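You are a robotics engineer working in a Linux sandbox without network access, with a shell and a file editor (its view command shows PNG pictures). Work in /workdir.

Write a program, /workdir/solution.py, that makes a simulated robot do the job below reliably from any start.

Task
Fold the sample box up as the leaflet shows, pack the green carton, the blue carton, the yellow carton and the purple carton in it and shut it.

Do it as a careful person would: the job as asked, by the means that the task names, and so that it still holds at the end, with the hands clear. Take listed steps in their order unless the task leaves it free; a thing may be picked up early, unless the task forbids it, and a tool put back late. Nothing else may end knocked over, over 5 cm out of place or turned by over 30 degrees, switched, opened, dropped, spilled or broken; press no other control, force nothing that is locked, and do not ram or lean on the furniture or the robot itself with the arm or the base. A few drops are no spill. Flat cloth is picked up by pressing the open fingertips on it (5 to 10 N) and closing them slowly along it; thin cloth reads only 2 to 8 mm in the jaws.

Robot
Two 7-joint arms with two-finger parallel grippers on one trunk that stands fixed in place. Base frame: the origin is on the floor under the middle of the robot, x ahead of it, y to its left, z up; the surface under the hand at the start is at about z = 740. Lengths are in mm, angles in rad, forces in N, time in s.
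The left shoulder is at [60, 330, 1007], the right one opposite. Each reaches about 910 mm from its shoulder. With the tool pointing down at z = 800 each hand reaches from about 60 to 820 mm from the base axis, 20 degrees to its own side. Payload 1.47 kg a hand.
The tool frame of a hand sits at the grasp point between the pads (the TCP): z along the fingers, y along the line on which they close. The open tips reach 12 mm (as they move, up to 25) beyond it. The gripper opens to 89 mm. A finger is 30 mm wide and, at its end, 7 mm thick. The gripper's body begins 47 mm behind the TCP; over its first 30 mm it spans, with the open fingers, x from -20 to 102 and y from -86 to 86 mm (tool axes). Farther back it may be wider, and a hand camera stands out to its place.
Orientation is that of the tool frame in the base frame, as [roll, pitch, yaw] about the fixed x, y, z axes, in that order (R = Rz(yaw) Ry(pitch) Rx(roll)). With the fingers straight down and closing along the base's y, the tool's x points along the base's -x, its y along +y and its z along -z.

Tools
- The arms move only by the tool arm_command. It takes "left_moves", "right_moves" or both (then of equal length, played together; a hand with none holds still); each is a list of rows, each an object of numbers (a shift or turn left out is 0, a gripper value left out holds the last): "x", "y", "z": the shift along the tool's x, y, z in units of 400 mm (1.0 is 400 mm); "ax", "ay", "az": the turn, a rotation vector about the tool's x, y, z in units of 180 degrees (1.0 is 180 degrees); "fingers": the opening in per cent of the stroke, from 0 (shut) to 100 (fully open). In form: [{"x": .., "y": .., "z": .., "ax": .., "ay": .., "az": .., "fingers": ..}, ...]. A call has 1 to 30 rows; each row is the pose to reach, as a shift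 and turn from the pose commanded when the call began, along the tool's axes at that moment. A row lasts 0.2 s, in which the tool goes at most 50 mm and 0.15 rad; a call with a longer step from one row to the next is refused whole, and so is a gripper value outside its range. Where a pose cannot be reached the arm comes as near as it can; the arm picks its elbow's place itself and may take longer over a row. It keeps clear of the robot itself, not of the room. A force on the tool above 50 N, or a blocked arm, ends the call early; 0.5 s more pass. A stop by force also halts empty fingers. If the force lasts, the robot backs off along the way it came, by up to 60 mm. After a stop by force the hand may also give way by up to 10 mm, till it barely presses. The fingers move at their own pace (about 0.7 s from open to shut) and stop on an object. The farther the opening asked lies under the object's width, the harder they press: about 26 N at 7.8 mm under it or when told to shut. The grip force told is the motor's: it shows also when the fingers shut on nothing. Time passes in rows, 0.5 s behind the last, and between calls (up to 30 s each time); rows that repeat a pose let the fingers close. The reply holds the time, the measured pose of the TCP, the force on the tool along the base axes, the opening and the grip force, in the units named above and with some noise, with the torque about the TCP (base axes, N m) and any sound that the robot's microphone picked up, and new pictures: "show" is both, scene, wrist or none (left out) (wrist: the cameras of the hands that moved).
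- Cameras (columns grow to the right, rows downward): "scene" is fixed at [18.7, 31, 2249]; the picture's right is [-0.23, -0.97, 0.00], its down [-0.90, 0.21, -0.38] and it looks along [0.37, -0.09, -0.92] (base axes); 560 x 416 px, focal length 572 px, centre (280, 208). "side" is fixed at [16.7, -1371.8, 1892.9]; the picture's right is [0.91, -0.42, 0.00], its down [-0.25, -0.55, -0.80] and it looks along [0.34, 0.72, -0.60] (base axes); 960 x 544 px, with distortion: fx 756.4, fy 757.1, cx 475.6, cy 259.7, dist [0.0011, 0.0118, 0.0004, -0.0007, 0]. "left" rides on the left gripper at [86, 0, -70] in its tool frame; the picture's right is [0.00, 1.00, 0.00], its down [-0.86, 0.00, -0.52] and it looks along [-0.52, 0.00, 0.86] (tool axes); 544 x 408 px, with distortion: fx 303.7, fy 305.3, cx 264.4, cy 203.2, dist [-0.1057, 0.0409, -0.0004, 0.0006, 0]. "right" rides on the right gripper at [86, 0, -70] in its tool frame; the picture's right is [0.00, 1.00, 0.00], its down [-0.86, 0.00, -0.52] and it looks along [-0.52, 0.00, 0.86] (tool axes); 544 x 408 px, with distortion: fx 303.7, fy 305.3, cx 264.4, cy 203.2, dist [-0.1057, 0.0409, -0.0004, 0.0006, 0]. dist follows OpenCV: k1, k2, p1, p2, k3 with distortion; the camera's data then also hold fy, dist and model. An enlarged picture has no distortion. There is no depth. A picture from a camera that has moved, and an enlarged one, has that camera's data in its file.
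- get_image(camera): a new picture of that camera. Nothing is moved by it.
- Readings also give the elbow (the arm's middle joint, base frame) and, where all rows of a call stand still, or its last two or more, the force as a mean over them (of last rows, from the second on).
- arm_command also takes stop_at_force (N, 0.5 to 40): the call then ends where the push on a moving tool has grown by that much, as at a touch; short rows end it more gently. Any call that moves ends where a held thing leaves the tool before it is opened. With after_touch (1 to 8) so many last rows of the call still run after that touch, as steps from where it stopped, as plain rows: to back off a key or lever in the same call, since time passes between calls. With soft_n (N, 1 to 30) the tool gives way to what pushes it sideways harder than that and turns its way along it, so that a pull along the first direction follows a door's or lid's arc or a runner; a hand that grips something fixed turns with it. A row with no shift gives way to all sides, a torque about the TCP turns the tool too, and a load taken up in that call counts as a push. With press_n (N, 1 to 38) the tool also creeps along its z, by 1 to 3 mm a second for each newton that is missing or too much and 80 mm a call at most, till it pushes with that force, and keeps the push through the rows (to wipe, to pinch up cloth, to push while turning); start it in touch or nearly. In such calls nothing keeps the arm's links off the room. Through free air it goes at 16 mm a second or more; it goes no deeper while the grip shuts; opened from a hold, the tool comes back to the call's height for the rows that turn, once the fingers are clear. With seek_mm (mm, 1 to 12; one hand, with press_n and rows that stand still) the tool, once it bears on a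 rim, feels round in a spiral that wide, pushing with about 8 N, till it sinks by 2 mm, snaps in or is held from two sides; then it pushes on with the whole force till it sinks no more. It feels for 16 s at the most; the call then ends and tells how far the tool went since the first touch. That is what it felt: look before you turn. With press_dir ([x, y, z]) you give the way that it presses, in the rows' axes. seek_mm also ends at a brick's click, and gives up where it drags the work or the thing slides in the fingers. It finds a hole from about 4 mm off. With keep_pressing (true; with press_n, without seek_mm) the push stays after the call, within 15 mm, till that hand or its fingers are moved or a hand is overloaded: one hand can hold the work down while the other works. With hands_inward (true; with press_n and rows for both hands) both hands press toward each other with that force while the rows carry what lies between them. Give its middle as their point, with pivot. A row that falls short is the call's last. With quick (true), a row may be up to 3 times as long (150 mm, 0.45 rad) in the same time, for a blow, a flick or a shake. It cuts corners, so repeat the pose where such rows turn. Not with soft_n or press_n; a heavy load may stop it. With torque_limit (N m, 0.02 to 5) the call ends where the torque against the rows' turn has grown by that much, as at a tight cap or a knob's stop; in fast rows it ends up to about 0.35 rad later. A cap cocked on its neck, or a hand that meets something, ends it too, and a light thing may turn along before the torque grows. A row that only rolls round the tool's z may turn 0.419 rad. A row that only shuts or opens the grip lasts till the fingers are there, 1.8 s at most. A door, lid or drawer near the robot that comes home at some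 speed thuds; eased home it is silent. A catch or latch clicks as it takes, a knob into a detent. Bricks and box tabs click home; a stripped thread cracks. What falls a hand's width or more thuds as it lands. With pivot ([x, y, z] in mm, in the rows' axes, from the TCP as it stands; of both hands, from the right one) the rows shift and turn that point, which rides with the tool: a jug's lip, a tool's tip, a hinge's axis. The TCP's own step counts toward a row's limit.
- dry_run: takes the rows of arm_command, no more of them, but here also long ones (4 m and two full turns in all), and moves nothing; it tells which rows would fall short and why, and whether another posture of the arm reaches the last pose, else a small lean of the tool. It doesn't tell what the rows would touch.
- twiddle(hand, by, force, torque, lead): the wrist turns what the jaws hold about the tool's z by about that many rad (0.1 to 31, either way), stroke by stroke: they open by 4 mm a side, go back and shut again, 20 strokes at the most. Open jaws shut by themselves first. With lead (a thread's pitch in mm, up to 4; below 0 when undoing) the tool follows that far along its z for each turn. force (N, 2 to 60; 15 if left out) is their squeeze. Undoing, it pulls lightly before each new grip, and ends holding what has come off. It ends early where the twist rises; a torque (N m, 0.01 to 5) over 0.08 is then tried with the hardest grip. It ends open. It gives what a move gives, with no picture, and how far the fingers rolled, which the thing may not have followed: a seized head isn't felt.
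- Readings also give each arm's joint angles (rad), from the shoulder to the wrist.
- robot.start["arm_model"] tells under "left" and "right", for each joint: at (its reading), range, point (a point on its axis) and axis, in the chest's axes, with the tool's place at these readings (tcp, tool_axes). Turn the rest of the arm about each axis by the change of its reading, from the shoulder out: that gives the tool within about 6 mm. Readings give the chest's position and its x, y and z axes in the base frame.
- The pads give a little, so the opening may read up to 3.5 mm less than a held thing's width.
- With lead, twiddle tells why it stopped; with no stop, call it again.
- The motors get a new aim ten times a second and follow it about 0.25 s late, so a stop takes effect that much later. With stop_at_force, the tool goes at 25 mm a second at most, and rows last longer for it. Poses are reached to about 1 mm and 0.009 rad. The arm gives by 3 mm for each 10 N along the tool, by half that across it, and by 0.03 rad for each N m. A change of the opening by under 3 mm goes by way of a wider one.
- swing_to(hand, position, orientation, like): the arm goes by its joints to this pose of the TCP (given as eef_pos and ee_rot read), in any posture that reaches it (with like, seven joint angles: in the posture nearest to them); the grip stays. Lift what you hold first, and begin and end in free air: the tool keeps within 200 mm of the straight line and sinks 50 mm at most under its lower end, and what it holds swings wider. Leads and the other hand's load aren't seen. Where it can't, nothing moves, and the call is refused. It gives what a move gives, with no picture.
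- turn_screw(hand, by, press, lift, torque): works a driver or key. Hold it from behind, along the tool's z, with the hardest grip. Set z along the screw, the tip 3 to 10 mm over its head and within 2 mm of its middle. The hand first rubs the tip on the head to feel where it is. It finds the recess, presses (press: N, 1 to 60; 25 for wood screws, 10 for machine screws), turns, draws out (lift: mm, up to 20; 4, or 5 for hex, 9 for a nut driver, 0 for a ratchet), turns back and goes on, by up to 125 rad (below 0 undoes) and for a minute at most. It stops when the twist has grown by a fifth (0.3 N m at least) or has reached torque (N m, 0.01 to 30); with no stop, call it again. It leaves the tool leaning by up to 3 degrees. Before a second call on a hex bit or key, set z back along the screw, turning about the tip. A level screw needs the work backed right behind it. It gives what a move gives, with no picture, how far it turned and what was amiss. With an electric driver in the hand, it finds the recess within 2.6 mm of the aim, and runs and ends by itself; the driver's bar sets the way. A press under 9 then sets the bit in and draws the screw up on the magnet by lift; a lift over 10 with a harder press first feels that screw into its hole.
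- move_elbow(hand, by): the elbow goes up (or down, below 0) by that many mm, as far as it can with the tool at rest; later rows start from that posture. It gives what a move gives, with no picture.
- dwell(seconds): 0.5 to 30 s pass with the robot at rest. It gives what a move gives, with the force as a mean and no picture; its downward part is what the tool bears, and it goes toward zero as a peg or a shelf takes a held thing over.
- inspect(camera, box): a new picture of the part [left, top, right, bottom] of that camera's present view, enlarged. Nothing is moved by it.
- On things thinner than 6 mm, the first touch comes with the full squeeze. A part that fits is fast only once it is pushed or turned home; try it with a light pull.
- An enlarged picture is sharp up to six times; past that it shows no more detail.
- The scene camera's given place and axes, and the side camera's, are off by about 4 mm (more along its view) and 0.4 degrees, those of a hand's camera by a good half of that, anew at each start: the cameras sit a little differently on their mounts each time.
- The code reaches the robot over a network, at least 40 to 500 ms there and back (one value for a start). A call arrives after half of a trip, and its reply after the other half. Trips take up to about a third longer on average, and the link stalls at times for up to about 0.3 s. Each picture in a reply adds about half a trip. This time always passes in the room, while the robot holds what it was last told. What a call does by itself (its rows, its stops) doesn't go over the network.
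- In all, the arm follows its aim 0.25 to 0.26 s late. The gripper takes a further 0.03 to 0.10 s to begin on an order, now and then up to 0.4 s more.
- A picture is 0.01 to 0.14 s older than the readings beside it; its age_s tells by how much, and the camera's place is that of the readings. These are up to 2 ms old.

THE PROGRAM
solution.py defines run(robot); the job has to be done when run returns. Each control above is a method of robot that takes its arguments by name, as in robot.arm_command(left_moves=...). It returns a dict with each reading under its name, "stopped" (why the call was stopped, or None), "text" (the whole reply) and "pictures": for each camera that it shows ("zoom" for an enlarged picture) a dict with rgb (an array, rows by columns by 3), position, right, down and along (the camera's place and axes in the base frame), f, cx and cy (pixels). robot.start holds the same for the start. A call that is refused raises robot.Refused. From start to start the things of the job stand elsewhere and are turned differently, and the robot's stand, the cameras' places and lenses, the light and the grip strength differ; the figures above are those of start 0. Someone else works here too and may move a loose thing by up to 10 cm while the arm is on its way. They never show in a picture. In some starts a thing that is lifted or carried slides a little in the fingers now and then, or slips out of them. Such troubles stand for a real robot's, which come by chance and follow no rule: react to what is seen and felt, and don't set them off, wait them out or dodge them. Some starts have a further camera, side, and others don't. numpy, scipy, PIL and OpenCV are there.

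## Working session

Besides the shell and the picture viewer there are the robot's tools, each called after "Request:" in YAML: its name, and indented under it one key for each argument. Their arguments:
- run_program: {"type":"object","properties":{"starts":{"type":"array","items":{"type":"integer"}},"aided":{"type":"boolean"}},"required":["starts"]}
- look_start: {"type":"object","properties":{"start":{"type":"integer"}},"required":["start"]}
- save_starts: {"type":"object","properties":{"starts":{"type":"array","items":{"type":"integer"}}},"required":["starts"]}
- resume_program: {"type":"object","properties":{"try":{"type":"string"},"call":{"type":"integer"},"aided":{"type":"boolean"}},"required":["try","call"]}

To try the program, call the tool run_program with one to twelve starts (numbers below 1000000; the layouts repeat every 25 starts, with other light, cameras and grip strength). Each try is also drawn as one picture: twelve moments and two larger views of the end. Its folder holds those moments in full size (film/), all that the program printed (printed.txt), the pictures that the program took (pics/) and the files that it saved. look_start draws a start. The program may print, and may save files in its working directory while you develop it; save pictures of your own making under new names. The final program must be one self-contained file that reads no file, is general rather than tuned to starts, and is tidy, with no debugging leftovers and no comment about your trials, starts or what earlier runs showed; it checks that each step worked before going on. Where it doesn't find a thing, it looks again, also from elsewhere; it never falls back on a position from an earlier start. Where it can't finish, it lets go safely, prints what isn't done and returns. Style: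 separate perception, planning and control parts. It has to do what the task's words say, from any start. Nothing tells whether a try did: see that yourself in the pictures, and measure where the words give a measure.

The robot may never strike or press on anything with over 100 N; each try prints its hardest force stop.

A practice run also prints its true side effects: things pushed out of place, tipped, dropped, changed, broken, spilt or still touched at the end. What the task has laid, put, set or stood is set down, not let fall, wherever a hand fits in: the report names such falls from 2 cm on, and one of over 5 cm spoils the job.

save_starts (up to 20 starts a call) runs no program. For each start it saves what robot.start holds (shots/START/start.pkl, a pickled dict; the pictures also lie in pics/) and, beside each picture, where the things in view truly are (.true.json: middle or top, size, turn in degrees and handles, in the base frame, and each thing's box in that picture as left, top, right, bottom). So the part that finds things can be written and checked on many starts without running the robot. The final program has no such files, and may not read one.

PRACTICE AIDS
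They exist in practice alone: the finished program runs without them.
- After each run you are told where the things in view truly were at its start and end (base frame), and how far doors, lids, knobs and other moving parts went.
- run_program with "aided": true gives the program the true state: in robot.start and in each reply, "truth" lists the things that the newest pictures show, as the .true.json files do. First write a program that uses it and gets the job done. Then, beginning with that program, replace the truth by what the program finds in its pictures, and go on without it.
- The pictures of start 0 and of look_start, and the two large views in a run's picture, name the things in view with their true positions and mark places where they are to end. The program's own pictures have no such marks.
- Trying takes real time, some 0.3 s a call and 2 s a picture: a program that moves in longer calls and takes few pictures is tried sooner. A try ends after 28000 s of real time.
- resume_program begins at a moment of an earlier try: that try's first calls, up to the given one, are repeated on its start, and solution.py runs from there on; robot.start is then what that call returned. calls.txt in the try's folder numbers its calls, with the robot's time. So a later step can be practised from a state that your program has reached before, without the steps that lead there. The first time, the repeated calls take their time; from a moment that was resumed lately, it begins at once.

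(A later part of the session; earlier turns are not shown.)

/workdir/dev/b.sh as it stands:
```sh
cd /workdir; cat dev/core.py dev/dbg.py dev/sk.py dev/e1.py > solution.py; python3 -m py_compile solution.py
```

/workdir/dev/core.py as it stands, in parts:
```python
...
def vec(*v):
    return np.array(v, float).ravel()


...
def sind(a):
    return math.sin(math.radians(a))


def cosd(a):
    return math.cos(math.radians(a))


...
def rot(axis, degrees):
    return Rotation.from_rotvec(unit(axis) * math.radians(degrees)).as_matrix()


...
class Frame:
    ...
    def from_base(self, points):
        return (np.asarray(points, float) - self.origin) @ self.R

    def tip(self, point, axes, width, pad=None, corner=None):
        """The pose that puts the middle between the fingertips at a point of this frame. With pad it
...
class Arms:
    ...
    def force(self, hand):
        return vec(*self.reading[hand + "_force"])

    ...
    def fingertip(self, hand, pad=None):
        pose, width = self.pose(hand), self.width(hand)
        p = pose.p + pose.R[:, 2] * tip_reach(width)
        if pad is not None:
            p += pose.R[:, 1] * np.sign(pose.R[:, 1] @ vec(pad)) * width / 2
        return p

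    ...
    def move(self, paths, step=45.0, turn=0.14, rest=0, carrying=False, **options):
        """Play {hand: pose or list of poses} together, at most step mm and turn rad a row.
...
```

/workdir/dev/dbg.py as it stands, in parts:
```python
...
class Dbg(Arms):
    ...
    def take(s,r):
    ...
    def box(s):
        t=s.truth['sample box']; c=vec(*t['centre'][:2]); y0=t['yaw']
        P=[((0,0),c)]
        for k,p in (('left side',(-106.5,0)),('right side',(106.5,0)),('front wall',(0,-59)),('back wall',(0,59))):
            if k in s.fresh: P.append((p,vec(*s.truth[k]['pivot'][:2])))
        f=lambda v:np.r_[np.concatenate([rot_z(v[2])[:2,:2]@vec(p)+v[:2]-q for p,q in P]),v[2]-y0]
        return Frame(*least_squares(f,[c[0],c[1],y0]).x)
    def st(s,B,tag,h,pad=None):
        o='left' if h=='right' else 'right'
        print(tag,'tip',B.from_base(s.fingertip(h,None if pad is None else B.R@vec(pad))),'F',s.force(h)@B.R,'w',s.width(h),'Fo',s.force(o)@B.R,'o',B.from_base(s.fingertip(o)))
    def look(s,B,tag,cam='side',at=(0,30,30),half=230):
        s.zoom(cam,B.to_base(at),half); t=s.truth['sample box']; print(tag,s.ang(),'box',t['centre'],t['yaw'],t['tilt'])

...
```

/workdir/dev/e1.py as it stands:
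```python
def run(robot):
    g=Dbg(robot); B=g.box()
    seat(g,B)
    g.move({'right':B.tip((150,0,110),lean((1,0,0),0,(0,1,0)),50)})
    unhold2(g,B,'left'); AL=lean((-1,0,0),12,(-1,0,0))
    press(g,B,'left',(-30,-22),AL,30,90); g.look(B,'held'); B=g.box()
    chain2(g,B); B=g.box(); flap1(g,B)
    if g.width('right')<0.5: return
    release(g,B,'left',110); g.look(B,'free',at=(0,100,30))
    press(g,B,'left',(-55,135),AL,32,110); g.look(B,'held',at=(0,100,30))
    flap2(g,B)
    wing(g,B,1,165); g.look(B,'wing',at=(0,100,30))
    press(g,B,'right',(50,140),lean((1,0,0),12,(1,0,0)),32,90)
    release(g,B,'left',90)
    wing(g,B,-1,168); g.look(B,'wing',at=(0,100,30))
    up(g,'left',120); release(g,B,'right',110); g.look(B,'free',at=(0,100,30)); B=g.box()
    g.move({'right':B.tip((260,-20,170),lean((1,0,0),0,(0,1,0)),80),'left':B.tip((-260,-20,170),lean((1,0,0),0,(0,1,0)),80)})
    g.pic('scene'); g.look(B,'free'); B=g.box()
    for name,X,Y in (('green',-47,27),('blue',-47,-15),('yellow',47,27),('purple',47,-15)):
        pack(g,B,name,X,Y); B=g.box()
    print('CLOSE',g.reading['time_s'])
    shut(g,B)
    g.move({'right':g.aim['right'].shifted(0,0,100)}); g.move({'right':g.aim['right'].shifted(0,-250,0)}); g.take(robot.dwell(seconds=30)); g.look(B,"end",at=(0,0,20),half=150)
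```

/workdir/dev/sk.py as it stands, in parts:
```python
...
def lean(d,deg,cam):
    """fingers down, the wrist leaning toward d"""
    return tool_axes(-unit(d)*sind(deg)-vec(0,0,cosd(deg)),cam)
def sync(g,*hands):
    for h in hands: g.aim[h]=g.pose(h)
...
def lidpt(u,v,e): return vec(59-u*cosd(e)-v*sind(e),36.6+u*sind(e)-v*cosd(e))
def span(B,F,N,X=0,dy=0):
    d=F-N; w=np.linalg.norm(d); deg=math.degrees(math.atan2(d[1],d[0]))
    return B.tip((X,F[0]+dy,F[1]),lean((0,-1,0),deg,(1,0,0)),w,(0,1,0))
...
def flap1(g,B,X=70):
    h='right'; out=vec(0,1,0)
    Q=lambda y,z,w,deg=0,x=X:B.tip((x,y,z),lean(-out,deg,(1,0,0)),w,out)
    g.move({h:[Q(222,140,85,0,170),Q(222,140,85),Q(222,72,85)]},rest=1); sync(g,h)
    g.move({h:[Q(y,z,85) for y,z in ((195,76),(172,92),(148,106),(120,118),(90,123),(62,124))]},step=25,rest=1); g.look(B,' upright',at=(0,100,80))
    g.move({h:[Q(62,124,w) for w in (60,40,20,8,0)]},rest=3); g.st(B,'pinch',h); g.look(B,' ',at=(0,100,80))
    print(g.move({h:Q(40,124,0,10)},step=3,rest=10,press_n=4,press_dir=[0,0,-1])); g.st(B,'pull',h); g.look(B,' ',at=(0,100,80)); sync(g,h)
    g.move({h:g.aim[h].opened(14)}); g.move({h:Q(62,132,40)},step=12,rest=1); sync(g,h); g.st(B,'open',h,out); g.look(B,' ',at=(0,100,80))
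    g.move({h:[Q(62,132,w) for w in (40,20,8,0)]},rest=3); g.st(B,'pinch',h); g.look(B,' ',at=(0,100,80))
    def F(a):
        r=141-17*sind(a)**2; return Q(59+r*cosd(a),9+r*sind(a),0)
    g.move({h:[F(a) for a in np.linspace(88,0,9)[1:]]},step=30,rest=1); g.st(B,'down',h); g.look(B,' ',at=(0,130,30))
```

View /workdir/dev/m1.png

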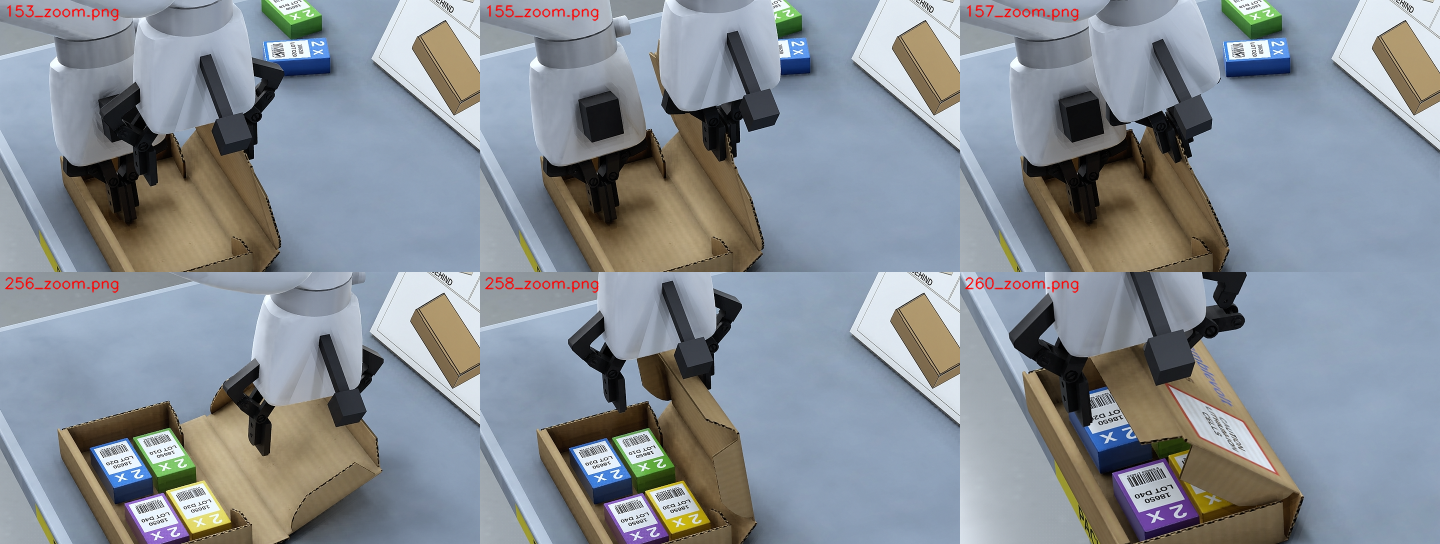

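```bash
cd /workdir
cat >> dev/sk.py <<'E'
def shut(g,B,X=22):
    h='right'; out=vec(0,1,0)
    def T(a,p,dz=0): return B.tip((X,60.5+141*cosd(a)-p,1.5+141*sind(a)-14+dz),lean(out,6*max(0,1-a/50),(1,0,0)),70,out)
    def U(e,r=86,w=62): F=lidpt(r,-1.5,e); return span(B,F,F-vec(w,0),X)
    AF=rot((1,0,0),12)@lean((-1,0,0),25,(0,-1,0)); S=lambda x,y,z:B.tip((x,y,z),AF,0,corner=(0,1,0))
    print(g.move({h:[B.tip((150,120,170),lean(out,0,(1,0,0)),76),T(16,-26,110),T(16,-26)],
            'left':[B.tip((-170,-70,150),lean((1,0,0),0,(1,0,0)),0),S(-50,-75,90),S(-15,-70,26)]},rest=1)); sync(g,h,'left')
    print(g.move({h:[T(16,7)],'left':S(-15,-62,26)},step=6)); g.st(B,'edge',h,out); g.look(B,' ',at=(0,100,80))
    print(g.move({h:[T(a,8*(1-a/150),-6*a/90) for a in (20,25,32,40,48,56,64,72,80,86)]},step=22,rest=1)); g.st(B,'up',h,out); g.look(B,' ',at=(0,100,80))
    for es in ((80,70,60),(50,40),(30,21)):
        print(g.move({h:[U(e) for e in es]},step=12,rest=1)); g.st(B,str(es),h,out); g.look(B,' ',at=(0,0,40),half=170)
    if abs(g.box().x-B.x)>12: return
    AL=lean((-1,0,0),30,(0,1,0)); S2=lambda x,y,z:B.tip((x,y,z),AL,0,corner=(0,-1,0))
    print(g.move({'left':[S(-20,-72,30),S(-120,-80,110),B.tip((-230,-20,170),lean((1,0,0),0,(1,0,0)),0),S2(-150,110,130),S2(-40,85,50),S2(X+12,72,14)]},rest=1)); sync(g,'left')
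    g.look(B,' ',at=(0,0,40),half=170); B=g.box()
    print(g.move({'left':S2(X+12,60.5,14)},step=4,rest=1)); g.st(B,'stop',h,out); g.look(B,' ',at=(0,0,40),half=170)
    def G(e,u,v=15): return span(B,lidpt(70,-1.5,e),lidpt(u,v,e),X)
    print(g.move({h:[G(21,146,0),G(21,135,15),G(21,122)]},step=8,rest=1)); g.st(B,'near',h,-out); g.look(B,' ',at=(0,0,40),half=170)
    u=98
    for i in range(3):
        print(g.move({h:G(21,u)},step=4,rest=2)); g.st(B,'push %.1f'%u,h,-out); g.look(B,' ',at=(0,0,40),half=170)
        back=B.from_base(g.fingertip('left'))[1]-15-60.5
        err=B.from_base(g.fingertip(h,B.R@-out))[1]-back-lidpt(106,15,21)[0]; print('back',back,'err',err)
        if abs(err)<1: break
        u+=1.6*err
    for e in (15,11):
        print(g.move({h:G(e,u)},step=4,rest=1)); g.st(B,'down',h,-out); g.look(B,' ',at=(0,0,40),half=170)
    print(g.move({h:[G(11,u+8),G(11,125,8),U(11,80,60),U(11,88)]},step=5,rest=1)); g.st(B,'let',h,out); g.look(B,' ',at=(0,0,40),half=170)
    for e in (4,-2,-6):
        print(g.move({h:U(e)},step=4,rest=1)); g.st(B,str(e),h,out); g.look(B,' ',at=(0,0,40),half=170)
        if g.force(h)[2]>12: break
    g.take(g.robot.dwell(seconds=10))
    g.move({h:U(15)},step=4,rest=2); g.look(B,'off',at=(0,0,40),half=170)
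    g.move({'left':[S2(X+12,75,14),S2(-60,90,100),S2(-220,60,170)]},step=25); g.look(B,'off',at=(0,0,40),half=170)
E
sed -i 's/press_n=4,press_dir=\[0,0,-1\]/press_n=7,press_dir=[0,0,-1]/' dev/sk.py
sed -i "s/(('green',-47,27),('blue',-47,-15),('yellow',47,27),('purple',47,-15))/(('green',-47,29),('blue',-47,-15),('yellow',47,29),('purple',47,-15))/" dev/e1.py
sh dev/b.sh
```

```text
(no output)
```

Request:
resume_program:
  try: "023_start0"
  call: 97
  aided: true

```text
start 0: the program ran to its end; ended at 505 s after 158 calls; force stops 1, the hardest at 50 N; side effects: none; picture: runs/039_start0/film.png
truly, at the start (base frame, mm): sample box middle [542.0, 40.0, 742.0], turned 166.0 degrees; green carton middle [721.0, 269.0, 750.0], turned -174.0 degrees; sample box inside top [541.0, 38.0, 743.0], turned 166.0 degrees; blue carton middle [690.0, 185.0, 750.0], turned -108.0 degrees; yellow carton middle [402.0, -325.0, 750.0], turned 160.0 degrees; purple carton middle [534.0, -446.0, 750.0], turned 95.0 degrees; sample box lid flap middle [490.0, -169.0, 742.0], turned to -0.0 degrees (shut 90.0, open 0.0); sample box right lid wing middle [394.0, -78.0, 742.0], turned to 0.0 degrees (shut 90.0, open 0.0); sample box lid middle [506.0, -104.0, 742.0], turned to 0.0 degrees (shut 90.0, open 0.0); sample box back wall middle [523.0, -35.0, 742.0], turned to -0.0 degrees (shut 90.0, open 0.0); sample box right back ear middle [403.0, -4.0, 742.0], turned to 0.0 degrees (shut 90.0, open 0.0); sample box left lid wing middle [616.0, -134.0, 742.0], turned to 0.0 degrees (shut 90.0, open 0.0); sample box left back ear middle [643.0, -64.0, 742.0], turned to 0.0 degrees (shut 90.0, open 0.0); sample box right side middle [421.0, 70.0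, 742.0], turned to -0.0 degrees (shut 90.0, open 0.0); sample box left side middle [662.0, 10.0, 742.0], turned to -0.0 degrees (shut 90.0, open 0.0); sample box front wall middle [560.0, 114.0, 742.0], turned to -0.0 degrees (shut 90.0, open 0.0)
truly, at the end (base frame, mm): sample box middle [412.0, 18.0, 741.0], turned -97.0 degrees; green carton middle [446.0, 61.0, 753.0], turned 173.0 degrees; sample box inside top [414.0, 17.0, 743.0], turned -97.0 degrees; blue carton middle [404.0, 64.0, 753.0], turned 174.0 degrees; yellow carton middle [436.0, -32.0, 753.0], turned 174.0 degrees; purple carton middle [394.0, -28.0, 753.0], turned 174.0 degrees; sample box left lid wing middle [500.0, 123.0, 821.0], turned to -1.4 degrees (shut 90.0, open 0.0); sample box right lid wing middle [474.0, -105.0, 821.0], turned to -1.4 degrees (shut 90.0, open 0.0); sample box left back ear middle [476.0, 97.0, 759.0], turned to 93.0 degrees (shut 90.0, open 0.0); sample box right side middle [400.0, -88.0, 759.0], turned to 89.9 degrees (shut 90.0, open 0.0); sample box left side middle [424.0, 123.0, 759.0], turned to 90.0 degrees (shut 90.0, open 0.0); sample box lid flap middle [468.0, 11.0, 879.0], turned to 44.9 degrees (shut 90.0, open 0.0); sample box right front ear middle [347.0, -61.0, 759.0], turned to 89.4 degrees (shut 90.0, open 0.0); sample box right back ear middle [457.0, -75.0, 759.0], turned to 92.6 degrees (shut 90.0, open 0.0); sample box lid middle [487.0, 9.0, 819.0], turned to 57.0 degrees (shut 90.0, open 0.0); sample box back wall middle [484.0, 9.0, 753.0], turned to 42.8 degrees (shut 90.0, open 0.0)
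truly, parts that move: sample box lid flap turns from 90 (shut) to 0 (open) degrees: -0 at the start, -11.8 to 101.9 on the way, 44.9 at the end; sample box right lid wing turns from 90 (shut) to 0 (open) degrees: 0 at the start, -7.3 to 9.3 on the way, -1.4 at the end; sample box lid turns from 90 (shut) to 0 (open) degrees: 0 at the start, -0.1 to 99.8 on the way, 57 at the end; sample box back wall turns from 90 (shut) to 0 (open) degrees: -0 at the start, -0 to 77.3 on the way, 42.8 at the end; sample box right back ear turns from 90 (shut) to 0 (open) degrees: 0 at the start, 0 to 93.2 on the way, 92.6 at the end; sample box left lid wing turns from 90 (shut) to 0 (open) degrees: 0 at the start, -1.4 to 3.5 on the way, -1.4 at the end; sample box left back ear turns from 90 (shut) to 0 (open) degrees: 0 at the start, 0 to 93.5 on the way, 93 at the end; sample box right side turns from 90 (shut) to 0 (open) degrees: -0 at the start, -0 to 90.3 on the way, 89.9 at the end
 -97.0 0
None
near tip [ 22.3 -59.4  66.4] F [-0.   1.2  0.6] w 55.0 Fo [-0.2  0.6  0.4] o [33.6 77.2 14.2]
  bw=77 wt=92 rfe=89 iw=86 fw=89 rs=90 rbe=93 lid=81 rlw=1 lf=51 box [426.0, 13.0, 741.0] -97.0 0
   ! stopped in row 4 (right hand): the held thing left the tool; the commanded pose is now the measured one
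   ! stopped in row 1 (right hand): the held thing left the tool; the commanded pose is now the measured one
None
push 98.0 tip [ 21.4 -38.6  57.9] F [-1.4 -6.7  2.8] w 32.8 Fo [0.6 5.4 0.5] o [30.6 83.8 14.6]
  bw=67 wt=92 rfe=89 iw=86 fw=89 rs=90 rbe=93 lid=92 rlw=0 lf=92 box [427.0, 14.0, 741.0] -96.0 0
back 8.294487530194786 err -1.593071358820211
None
push 95.5 tip [ 21.1 -36.7  58. ] F [-0.1 -7.1  1.9] w 31.6 Fo [0.4 5.6 0.3] o [30.3 84.4 14.6]
  bw=67 wt=92 rfe=89 iw=86 fw=89 rs=90 rbe=93 lid=92 rlw=0 lf=98 box [427.0, 14.0, 741.0] -96.0 0
back 8.908333417618906 err -0.23322187215593004
None
down tip [ 21.1 -38.1  47.6] F [-1.  -6.1  1.7] w 31.6 Fo [1.4 5.9 0. ] o [30.2 84.4 14.7]
  bw=67 wt=92 rfe=89 iw=86 fw=89 rs=90 rbe=93 lid=97 rlw=0 lf=100 box [428.0, 14.0, 741.0] -96.0 0
None
down tip [ 21.1 -38.4  41.5] F [ 0.3 -6.3  4.1] w 31.2 Fo [0.3 4.9 0.3] o [30.1 84.3 14.8]
  bw=68 wt=92 rfe=89 iw=86 fw=89 rs=90 rbe=93 lid=100 rlw=-2 lf=102 box [428.0, 14.0, 741.0] -96.0 0
None
let tip [ 22.7 -23.9  54.9] F [-0.   0.2  0.4] w 62.4 Fo [ 0.4  0.  -0.6] o [31.5 81.5 14.7]
  bw=75 wt=92 rfe=89 iw=86 fw=89 rs=90 rbe=93 lid=93 rlw=-1 lf=56 box [427.0, 14.0, 741.0] -97.0 0
None
4 tip [ 22.4 -19.3  49.2] F [3.5 3.3 8.7] w 63.9 Fo [ 0.1  0.5 -0.2] o [31.6 81.5 14.8]
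  bw=74 wt=92 rfe=89 iw=86 fw=89 rs=90 rbe=93 lid=97 rlw=-6 lf=42 box [427.0, 14.0, 741.0] -97.0 0
None
-2 tip [ 20.6 -19.8  39.6] F [-0.3  2.8  5.4] w 65.1 Fo [0.8 1.2 0.9] o [31.6 81.5 14.7]
  bw=75 wt=92 rfe=89 iw=86 fw=89 rs=90 rbe=93 lid=96 rlw=-7 lf=41 box [413.0, 18.0, 741.0] -96.0 0
None
-6 tip [ 19.9 -20.4  33.7] F [-0.2  1.8  8. ] w 65.1 Fo [-0.2  0.9  0.3] o [31.5 81.5 14.8]
  bw=76 wt=92 rfe=89 iw=86 fw=89 rs=90 rbe=93 lid=95 rlw=-6 lf=42 box [413.0, 18.0, 741.0] -96.0 0
   ! stopped in row 4 (right hand): the held thing left the tool; the commanded pose is now the measured one
off bw=68 wt=92 rfe=89 iw=86 fw=89 rs=90 rbe=93 lid=96 rlw=-2 lf=44 box [413.0, 17.0, 741.0] -96.0 0
off bw=68 wt=92 rfe=89 iw=86 fw=89 rs=90 rbe=93 lid=96 rlw=-1 lf=44 box [413.0, 17.0, 741.0] -96.0 0
end lbe=93 ls=90 bw=43 rfe=89 rs=90 rbe=93 lid=57 llw=-1 rlw=-1 lf=45 box [412.0, 18.0, 741.0] -97.0 0
```

```bash
cd /workdir; head -c 7000 runs/039_start0/printed.txt; echo; ls runs | tail -5; wc -l dev/*.py
```

```text
   ! heard: click, click
seat tip [ 50.  -52.9  36.9] F [ 9.4 -9.1 30. ] w 0.0 Fo [-1.2 -4.1 36.5] o [-34.4  20.3   3.1]
  lbe=94 ls=90 bw=0 wt=93 iw=86 fw=91 rs=90 rbe=93 lid=-0 llw=-0 box [450.0, -21.0, 741.0] -89.0 0
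 seated lbe=94 ls=90 bw=0 wt=93 rfe=89 iw=86 fw=89 rs=90 rbe=93 lid=-0 box [450.0, -21.0, 741.0] -89.0 0
hold tip [-29.3 -21.5   5.4] F [-5.7 -4.3 30.4] w 0.4 Fo [ 0.5 -1.2 -0.8] o [149.3  -0.2 110. ]
  n 29.4392523364486 defl [ 5.3 -2.1 17.6] F [-4.4  5.6 30.4] q [0.738, 0.335, -0.044, 2.3, 0.457, 0.391, 1.871]
held lbe=94 ls=90 bw=0 wt=93 rfe=89 iw=86 fw=89 rs=90 rbe=93 lid=-0 box [451.0, -21.0, 741.0] -89.0 0
edge tip [127.  187.2   1. ] F [ 3.4  9.5 -0.8] w 52.2 Fo [-4.2 -6.  30.3] o [-29.1 -23.2   5.5]
 lifted lbe=93 ls=90 bw=34 wt=93 iw=86 fw=89 rbe=93 lid=59 rlw=2 lf=-0 box [450.0, -22.0, 741.0] -90.0 0
 rest lbe=93 ls=90 bw=12 wt=93 iw=86 fw=89 rs=90 rbe=93 lid=26 rlw=1 box [450.0, -22.0, 741.0] -90.0 0
 upright lbe=93 ls=90 bw=45 wt=93 iw=86 fw=89 rbe=93 lid=59 rlw=1 lf=1 box [450.0, -23.0, 741.0] -90.0 0
pinch tip [ 69.8  63.3 124. ] F [-0.3  2.7  3. ] w 3.4 Fo [-1.9 -4.2 30.1] o [-29.4 -22.1   5.4]
  lbe=93 ls=90 bw=38 wt=93 iw=86 fw=89 rbe=93 lid=65 rlw=1 lf=-12 box [450.0, -23.0, 741.0] -90.0 0
None
pull tip [ 70.4  38.9 134.9] F [-0.5  2.  -5.4] w 3.2 Fo [-2.2 -3.5 30.4] o [-29.1 -22.    5.5]
  lbe=93 ls=90 bw=74 wt=93 iw=86 fw=89 lid=32 llw=0 rlw=1 lf=-6 box [450.0, -23.0, 741.0] -90.0 0
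open tip [ 69.9  61.7 134.5] F [0.3 1.2 0.8] w 40.0 Fo [-3. -4. 30.] o [-29.  -21.9   5.5]
  lbe=93 ls=90 bw=55 wt=93 iw=86 fw=89 lid=46 llw=0 rlw=1 lf=-1 box [450.0, -23.0, 741.0] -90.0 0
pinch tip [ 69.6  63.3 132.9] F [-1.9  2.3  1.7] w 3.3 Fo [-1.4 -3.4 28.8] o [-28.9 -21.8   5.5]
  lbe=93 ls=90 bw=53 wt=93 iw=86 fw=89 lid=46 llw=0 rlw=1 lf=-9 box [451.0, -23.0, 741.0] -90.0 0
down tip [ 69.2 202.8  10.1] F [0.6 4.  3.6] w 3.3 Fo [-1.5 -3.1 30. ] o [-28.9 -21.3   5.6]
  lbe=93 ls=90 bw=0 wt=93 rfe=89 iw=86 fw=89 lid=4 rlw=1 lf=86 box [451.0, -23.0, 741.0] -90.0 0
free lbe=93 ls=90 wt=93 rfe=89 iw=86 fw=89 rbe=93 lid=10 rlw=1 lf=86 box [450.0, -23.0, 762.0] -90.0 16
hold tip [-54.6 135.5   5.9] F [-3.  -6.7 31. ] w 0.4 Fo [ 0.4  2.8 -1.4] o [ 69.7 199.8   5.4]
  n 36.57142857142857 defl [ 6.2 -2.6 22.3] F [-6.7  3.  31. ] q [0.571, 0.641, -0.115, 1.778, 0.401, 0.653, 1.74]
held lbe=93 ls=90 bw=9 wt=93 iw=86 rbe=93 lid=10 llw=1 rlw=1 lf=89 box [452.0, -22.0, 769.0] -90.0 19
   ! stopped in row 1 (left hand): the force on the tool passed its limit at 50 N (the readings are from after the stop); the commanded pose is now the measured one
over tip [ 35.4 193.   25.8] F [0.7 4.2 5.2] w 45.5 Fo [ 0.5 -1.   1.9] o [-54.2 135.4   5.9]
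  lbe=93 ls=90 bw=10 iw=86 rs=90 rbe=93 lid=12 llw=1 rlw=1 lf=65 box [440.0, -9.0, 772.0] -96.0 23
 rest lbe=93 ls=90 bw=10 wt=93 iw=86 rbe=93 lid=12 llw=1 rlw=1 lf=51 box [440.0, -9.0, 772.0] -96.0 23
edge tip [120.4 155.6   0.7] F [3.9 0.5 2.4] w 45.5 Fo [-2.2 -0.7  3.5] o [-56.3 136.5   5.6]
lift tip [111.7 155.1  19.2] F [ 7.7  0.5 -1.4] w 45.8 Fo [-5.1 -0.2  8.2] o [-57.9 138.3   8.7]
over tip [ 80.  154.9   9.1] F [-1.  -0.  -0.5] w 44.4 Fo [-1.2 -0.8  3.1] o [-55.  135.8   5.9]
  lbe=93 ls=90 bw=12 iw=86 rs=90 rbe=93 lid=12 llw=1 rlw=0 lf=51 box [437.0, 11.0, 773.0] -97.0 24
wing lbe=93 ls=90 bw=12 iw=86 rs=90 rbe=93 lid=12 llw=1 rlw=0 lf=51 box [437.0, 11.0, 773.0] -97.0 24
hold tip [ 50.  140.3   5.4] F [ 2.1 -6.9 30.2] w 0.1 Fo [-0.7  1.   1.7] o [-54.8 135.5   5.9]
  n 31.857777777777777 defl [ 5.4  1.8 19. ] F [-6.9 -2.1 30.2] q [-2.101, -0.789, 2.372, 1.773, 0.972, 0.894, 1.346]
edge tip [-118.3  157.5    3.5] F [-3.3  0.9  4.4] w 45.2 Fo [ 1.  -5.6 30.5] o [ 49.9 140.5   5.4]
lift tip [-104.   156.    20.7] F [ 0.  -0.2  0.5] w 44.8 Fo [ 1.5 -5.6 29.6] o [ 49.9 140.5   5.4]
over tip [-80.  156.3   8.3] F [0.  0.  0.6] w 44.8 Fo [ 1.7 -5.  29.4] o [ 49.8 140.8   5.4]
  lbe=93 ls=90 bw=12 iw=86 rs=90 rbe=93 lid=12 llw=-0 rlw=1 lf=51 box [438.0, 11.0, 773.0] -96.0 24
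wing lbe=93 ls=90 bw=12 rfe=89 rs=90 rbe=93 lid=12 llw=-0 rlw=1 lf=51 box [438.0, 11.0, 773.0] -96.0 24
free lbe=93 ls=90 bw=11 rfe=89 rs=90 rbe=93 lid=14 llw=-0 rlw=1 lf=51 box [432.0, 11.0, 741.0] -96.0 0
free lbe=93 ls=90 wt=92 rfe=89 iw=86 fw=89 rs=90 rbe=93 llw=-0 rlw=1 box [432.0, 11.0, 741.0] -96.0 0
green w 69.5
 weight [ 0.2  0.4 -1.4]
 set tip [-46.9  30.7  12.5] F [0.  0.5 2.9] w 69.5 Fo [ 0.8 -0.5  0.1] o [260.5 -19.5 169.9]
 packed lbe=93 ls=90 bw=11 wt=92 iw=86 fw=89 rs=90 rbe=93 llw=-0 rlw=1 box [433.0, 11.0, 741.0] -96.0 0
  [-47.   28.4  13. ]
blue w 69.8
 weight [ 0.2  0.3 -1.1]
 set tip [-45.5 -14.2  12.3] F [-0.9  0.9  1.3] w 69.8 Fo [-0.1  0.4 -0.8] o [260.  -20.2 169.9]
 packed lbe=93 ls=90 bw=11 wt=92 iw=86 fw=89 rs=90 rbe=93 llw=-0 rlw=1 box [433.0, 11.0, 741.0] -96.0 0
  [-45.9 -14.2  13. ]
yellow w 70.1
 weight [ 0.1  0.  -1.4]
 set tip [46.2 27.9 12.8] F [ 0.8 -2.   3.8] w 70.1 Fo [0.6 0.2 0.5] o [-257.9  -20.3  170. ]
 packed lbe=93 ls=90 bw=11 wt=92 iw=86 fw=89 rs=90 rbe=93 llw=-0 rlw=1 box [433.0, 11.0, 741.0] -96.0 0
  [46.1 27.3 13. ]
purple w 70.1
 weight [ 0.1  0.9 -1.9]
 set tip [ 47.7 -14.7  13.3] F [-0.1 -0.8 -0.2] w 70.1 Fo [0.1 0.1 0. ] o [-257.9  -20.2  170. ]
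 packed lbe=93 ls=90 bw=11 wt=92 iw=86 fw=89 rs=90 rbe=93 llw=-0 rlw=1 box [433.0, 11.0, 741.0] -96.0 0
  [ 47.6 -13.8  13. ]
CLOSE 400.9
None
None
edge tip [ 22.6 191.6  27.7] F [-0.2  2.5  0.4] w 71.0 Fo [ 0.6 -0.5 -1.1] o [-13.6 -77.3  22.5]
  ls=90 bw=9 wt=92 iw=86 fw=89 rbe=93 lid=16 llw=-0 rlw=1 lf=56 box [432.0, 11.0, 741.0] -97.0 0
None
up tip [ 22.4  68.6 122.3] F [-0.2  1.1  0.6] w 70.2 Fo [ 0.1  0.1 -0.5] o [-13.6 -77.1  22.6]
  lbe=93 ls=90 bw=52 wt=92 iw=86 fw=89 rbe=93 lid=46 rlw=1 lf=51 box [432.0, 11.0, 741.0] -97.0 0
None
(80, 70, 60) tip [ 22.1  18.4 111.8] F [-0.2  0.2  0.9] w 61.6 Fo [ 0.7 -0.4 -1.3] o [-13.6 -77.   22.6]
  ls=90 bw=67 wt=92 rfe=89 iw=86 fw=89 rs=90 lid=58 rlw=1 lf=51 box [432.0, 11.0, 741.0] -97.0 0
None
(50, 40) tip [22.2 -5.4 93. ] F [-0.7  0.5  1.3] w 62.1 Fo [-0.3  0.8 -0.4] o [-13.6 -77.1  22.6]
  ls=90 bw=73 wt=92 rfe=89 iw=86 fw=89 rs=90 lid=69 rlw=1 lf=51 box [432.0, 11.0, 741.0] -97.0 0
None
(30, 21) tip [ 22.1 -20.2  68.9] F [-0.1  0.6  0.7] w 61.6 Fo [-1.2  0.3 -0.3] o [-13.6 -77.1  22.6]
  ls=90 wt=92 rfe=89 iw=86 fw=89 rs=90 lid=85 llw=-0 rlw=1 lf=51 box [432.0, 11.0, 741.0] -97.0 0
None
  lbe=93 bw=73 wt=92 rfe=89 iw=86 fw=89 rbe=93 lid=86 rlw=1 lf=51 box [432.0, 11.0, 741.0] -97.0 0
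None
stop tip [ 22.2 -19.   69.1] F [-0.5  0.7  0.5] w 61.6 Fo [1.3 1.9 0.3] o [32.9 77.6 14.8]
  lbe=93 bw=76 wt=92 rfe=89 iw=86 fw=89 rbe=93 lid=82 rlw=1 lf=51 box [426.0, 13.0, 741.0] -97.0 0
None
near tip [ 22.3 -59.4  66.4] F [-0.   1.2  0.6] w 55.0 Fo [-0.2  0.6  0.4] o [33.6 77.2 14.2]
  bw=77 wt=92 rfe=89 iw=86 fw=89 rs=90 rbe=93 lid=81 rlw=1 lf=51 box [426.0, 13.0, 741.0] -97.0 0
   ! stopped in row 4 (right hand): the held thing left the tool; the commanded pose is now the measured one
   ! stopped in row 1 (right hand)
035_start0
036_start0
037_start0
038_start0
039_start0
  220 dev/core.py
   42 dev/dbg.py
   24 dev/e1.py
    5 dev/kin.py
   81 dev/lib0.py
   14 dev/mont.py
   18 dev/orth.py
  361 dev/sk.py
   10 dev/util.py
  775 total
```

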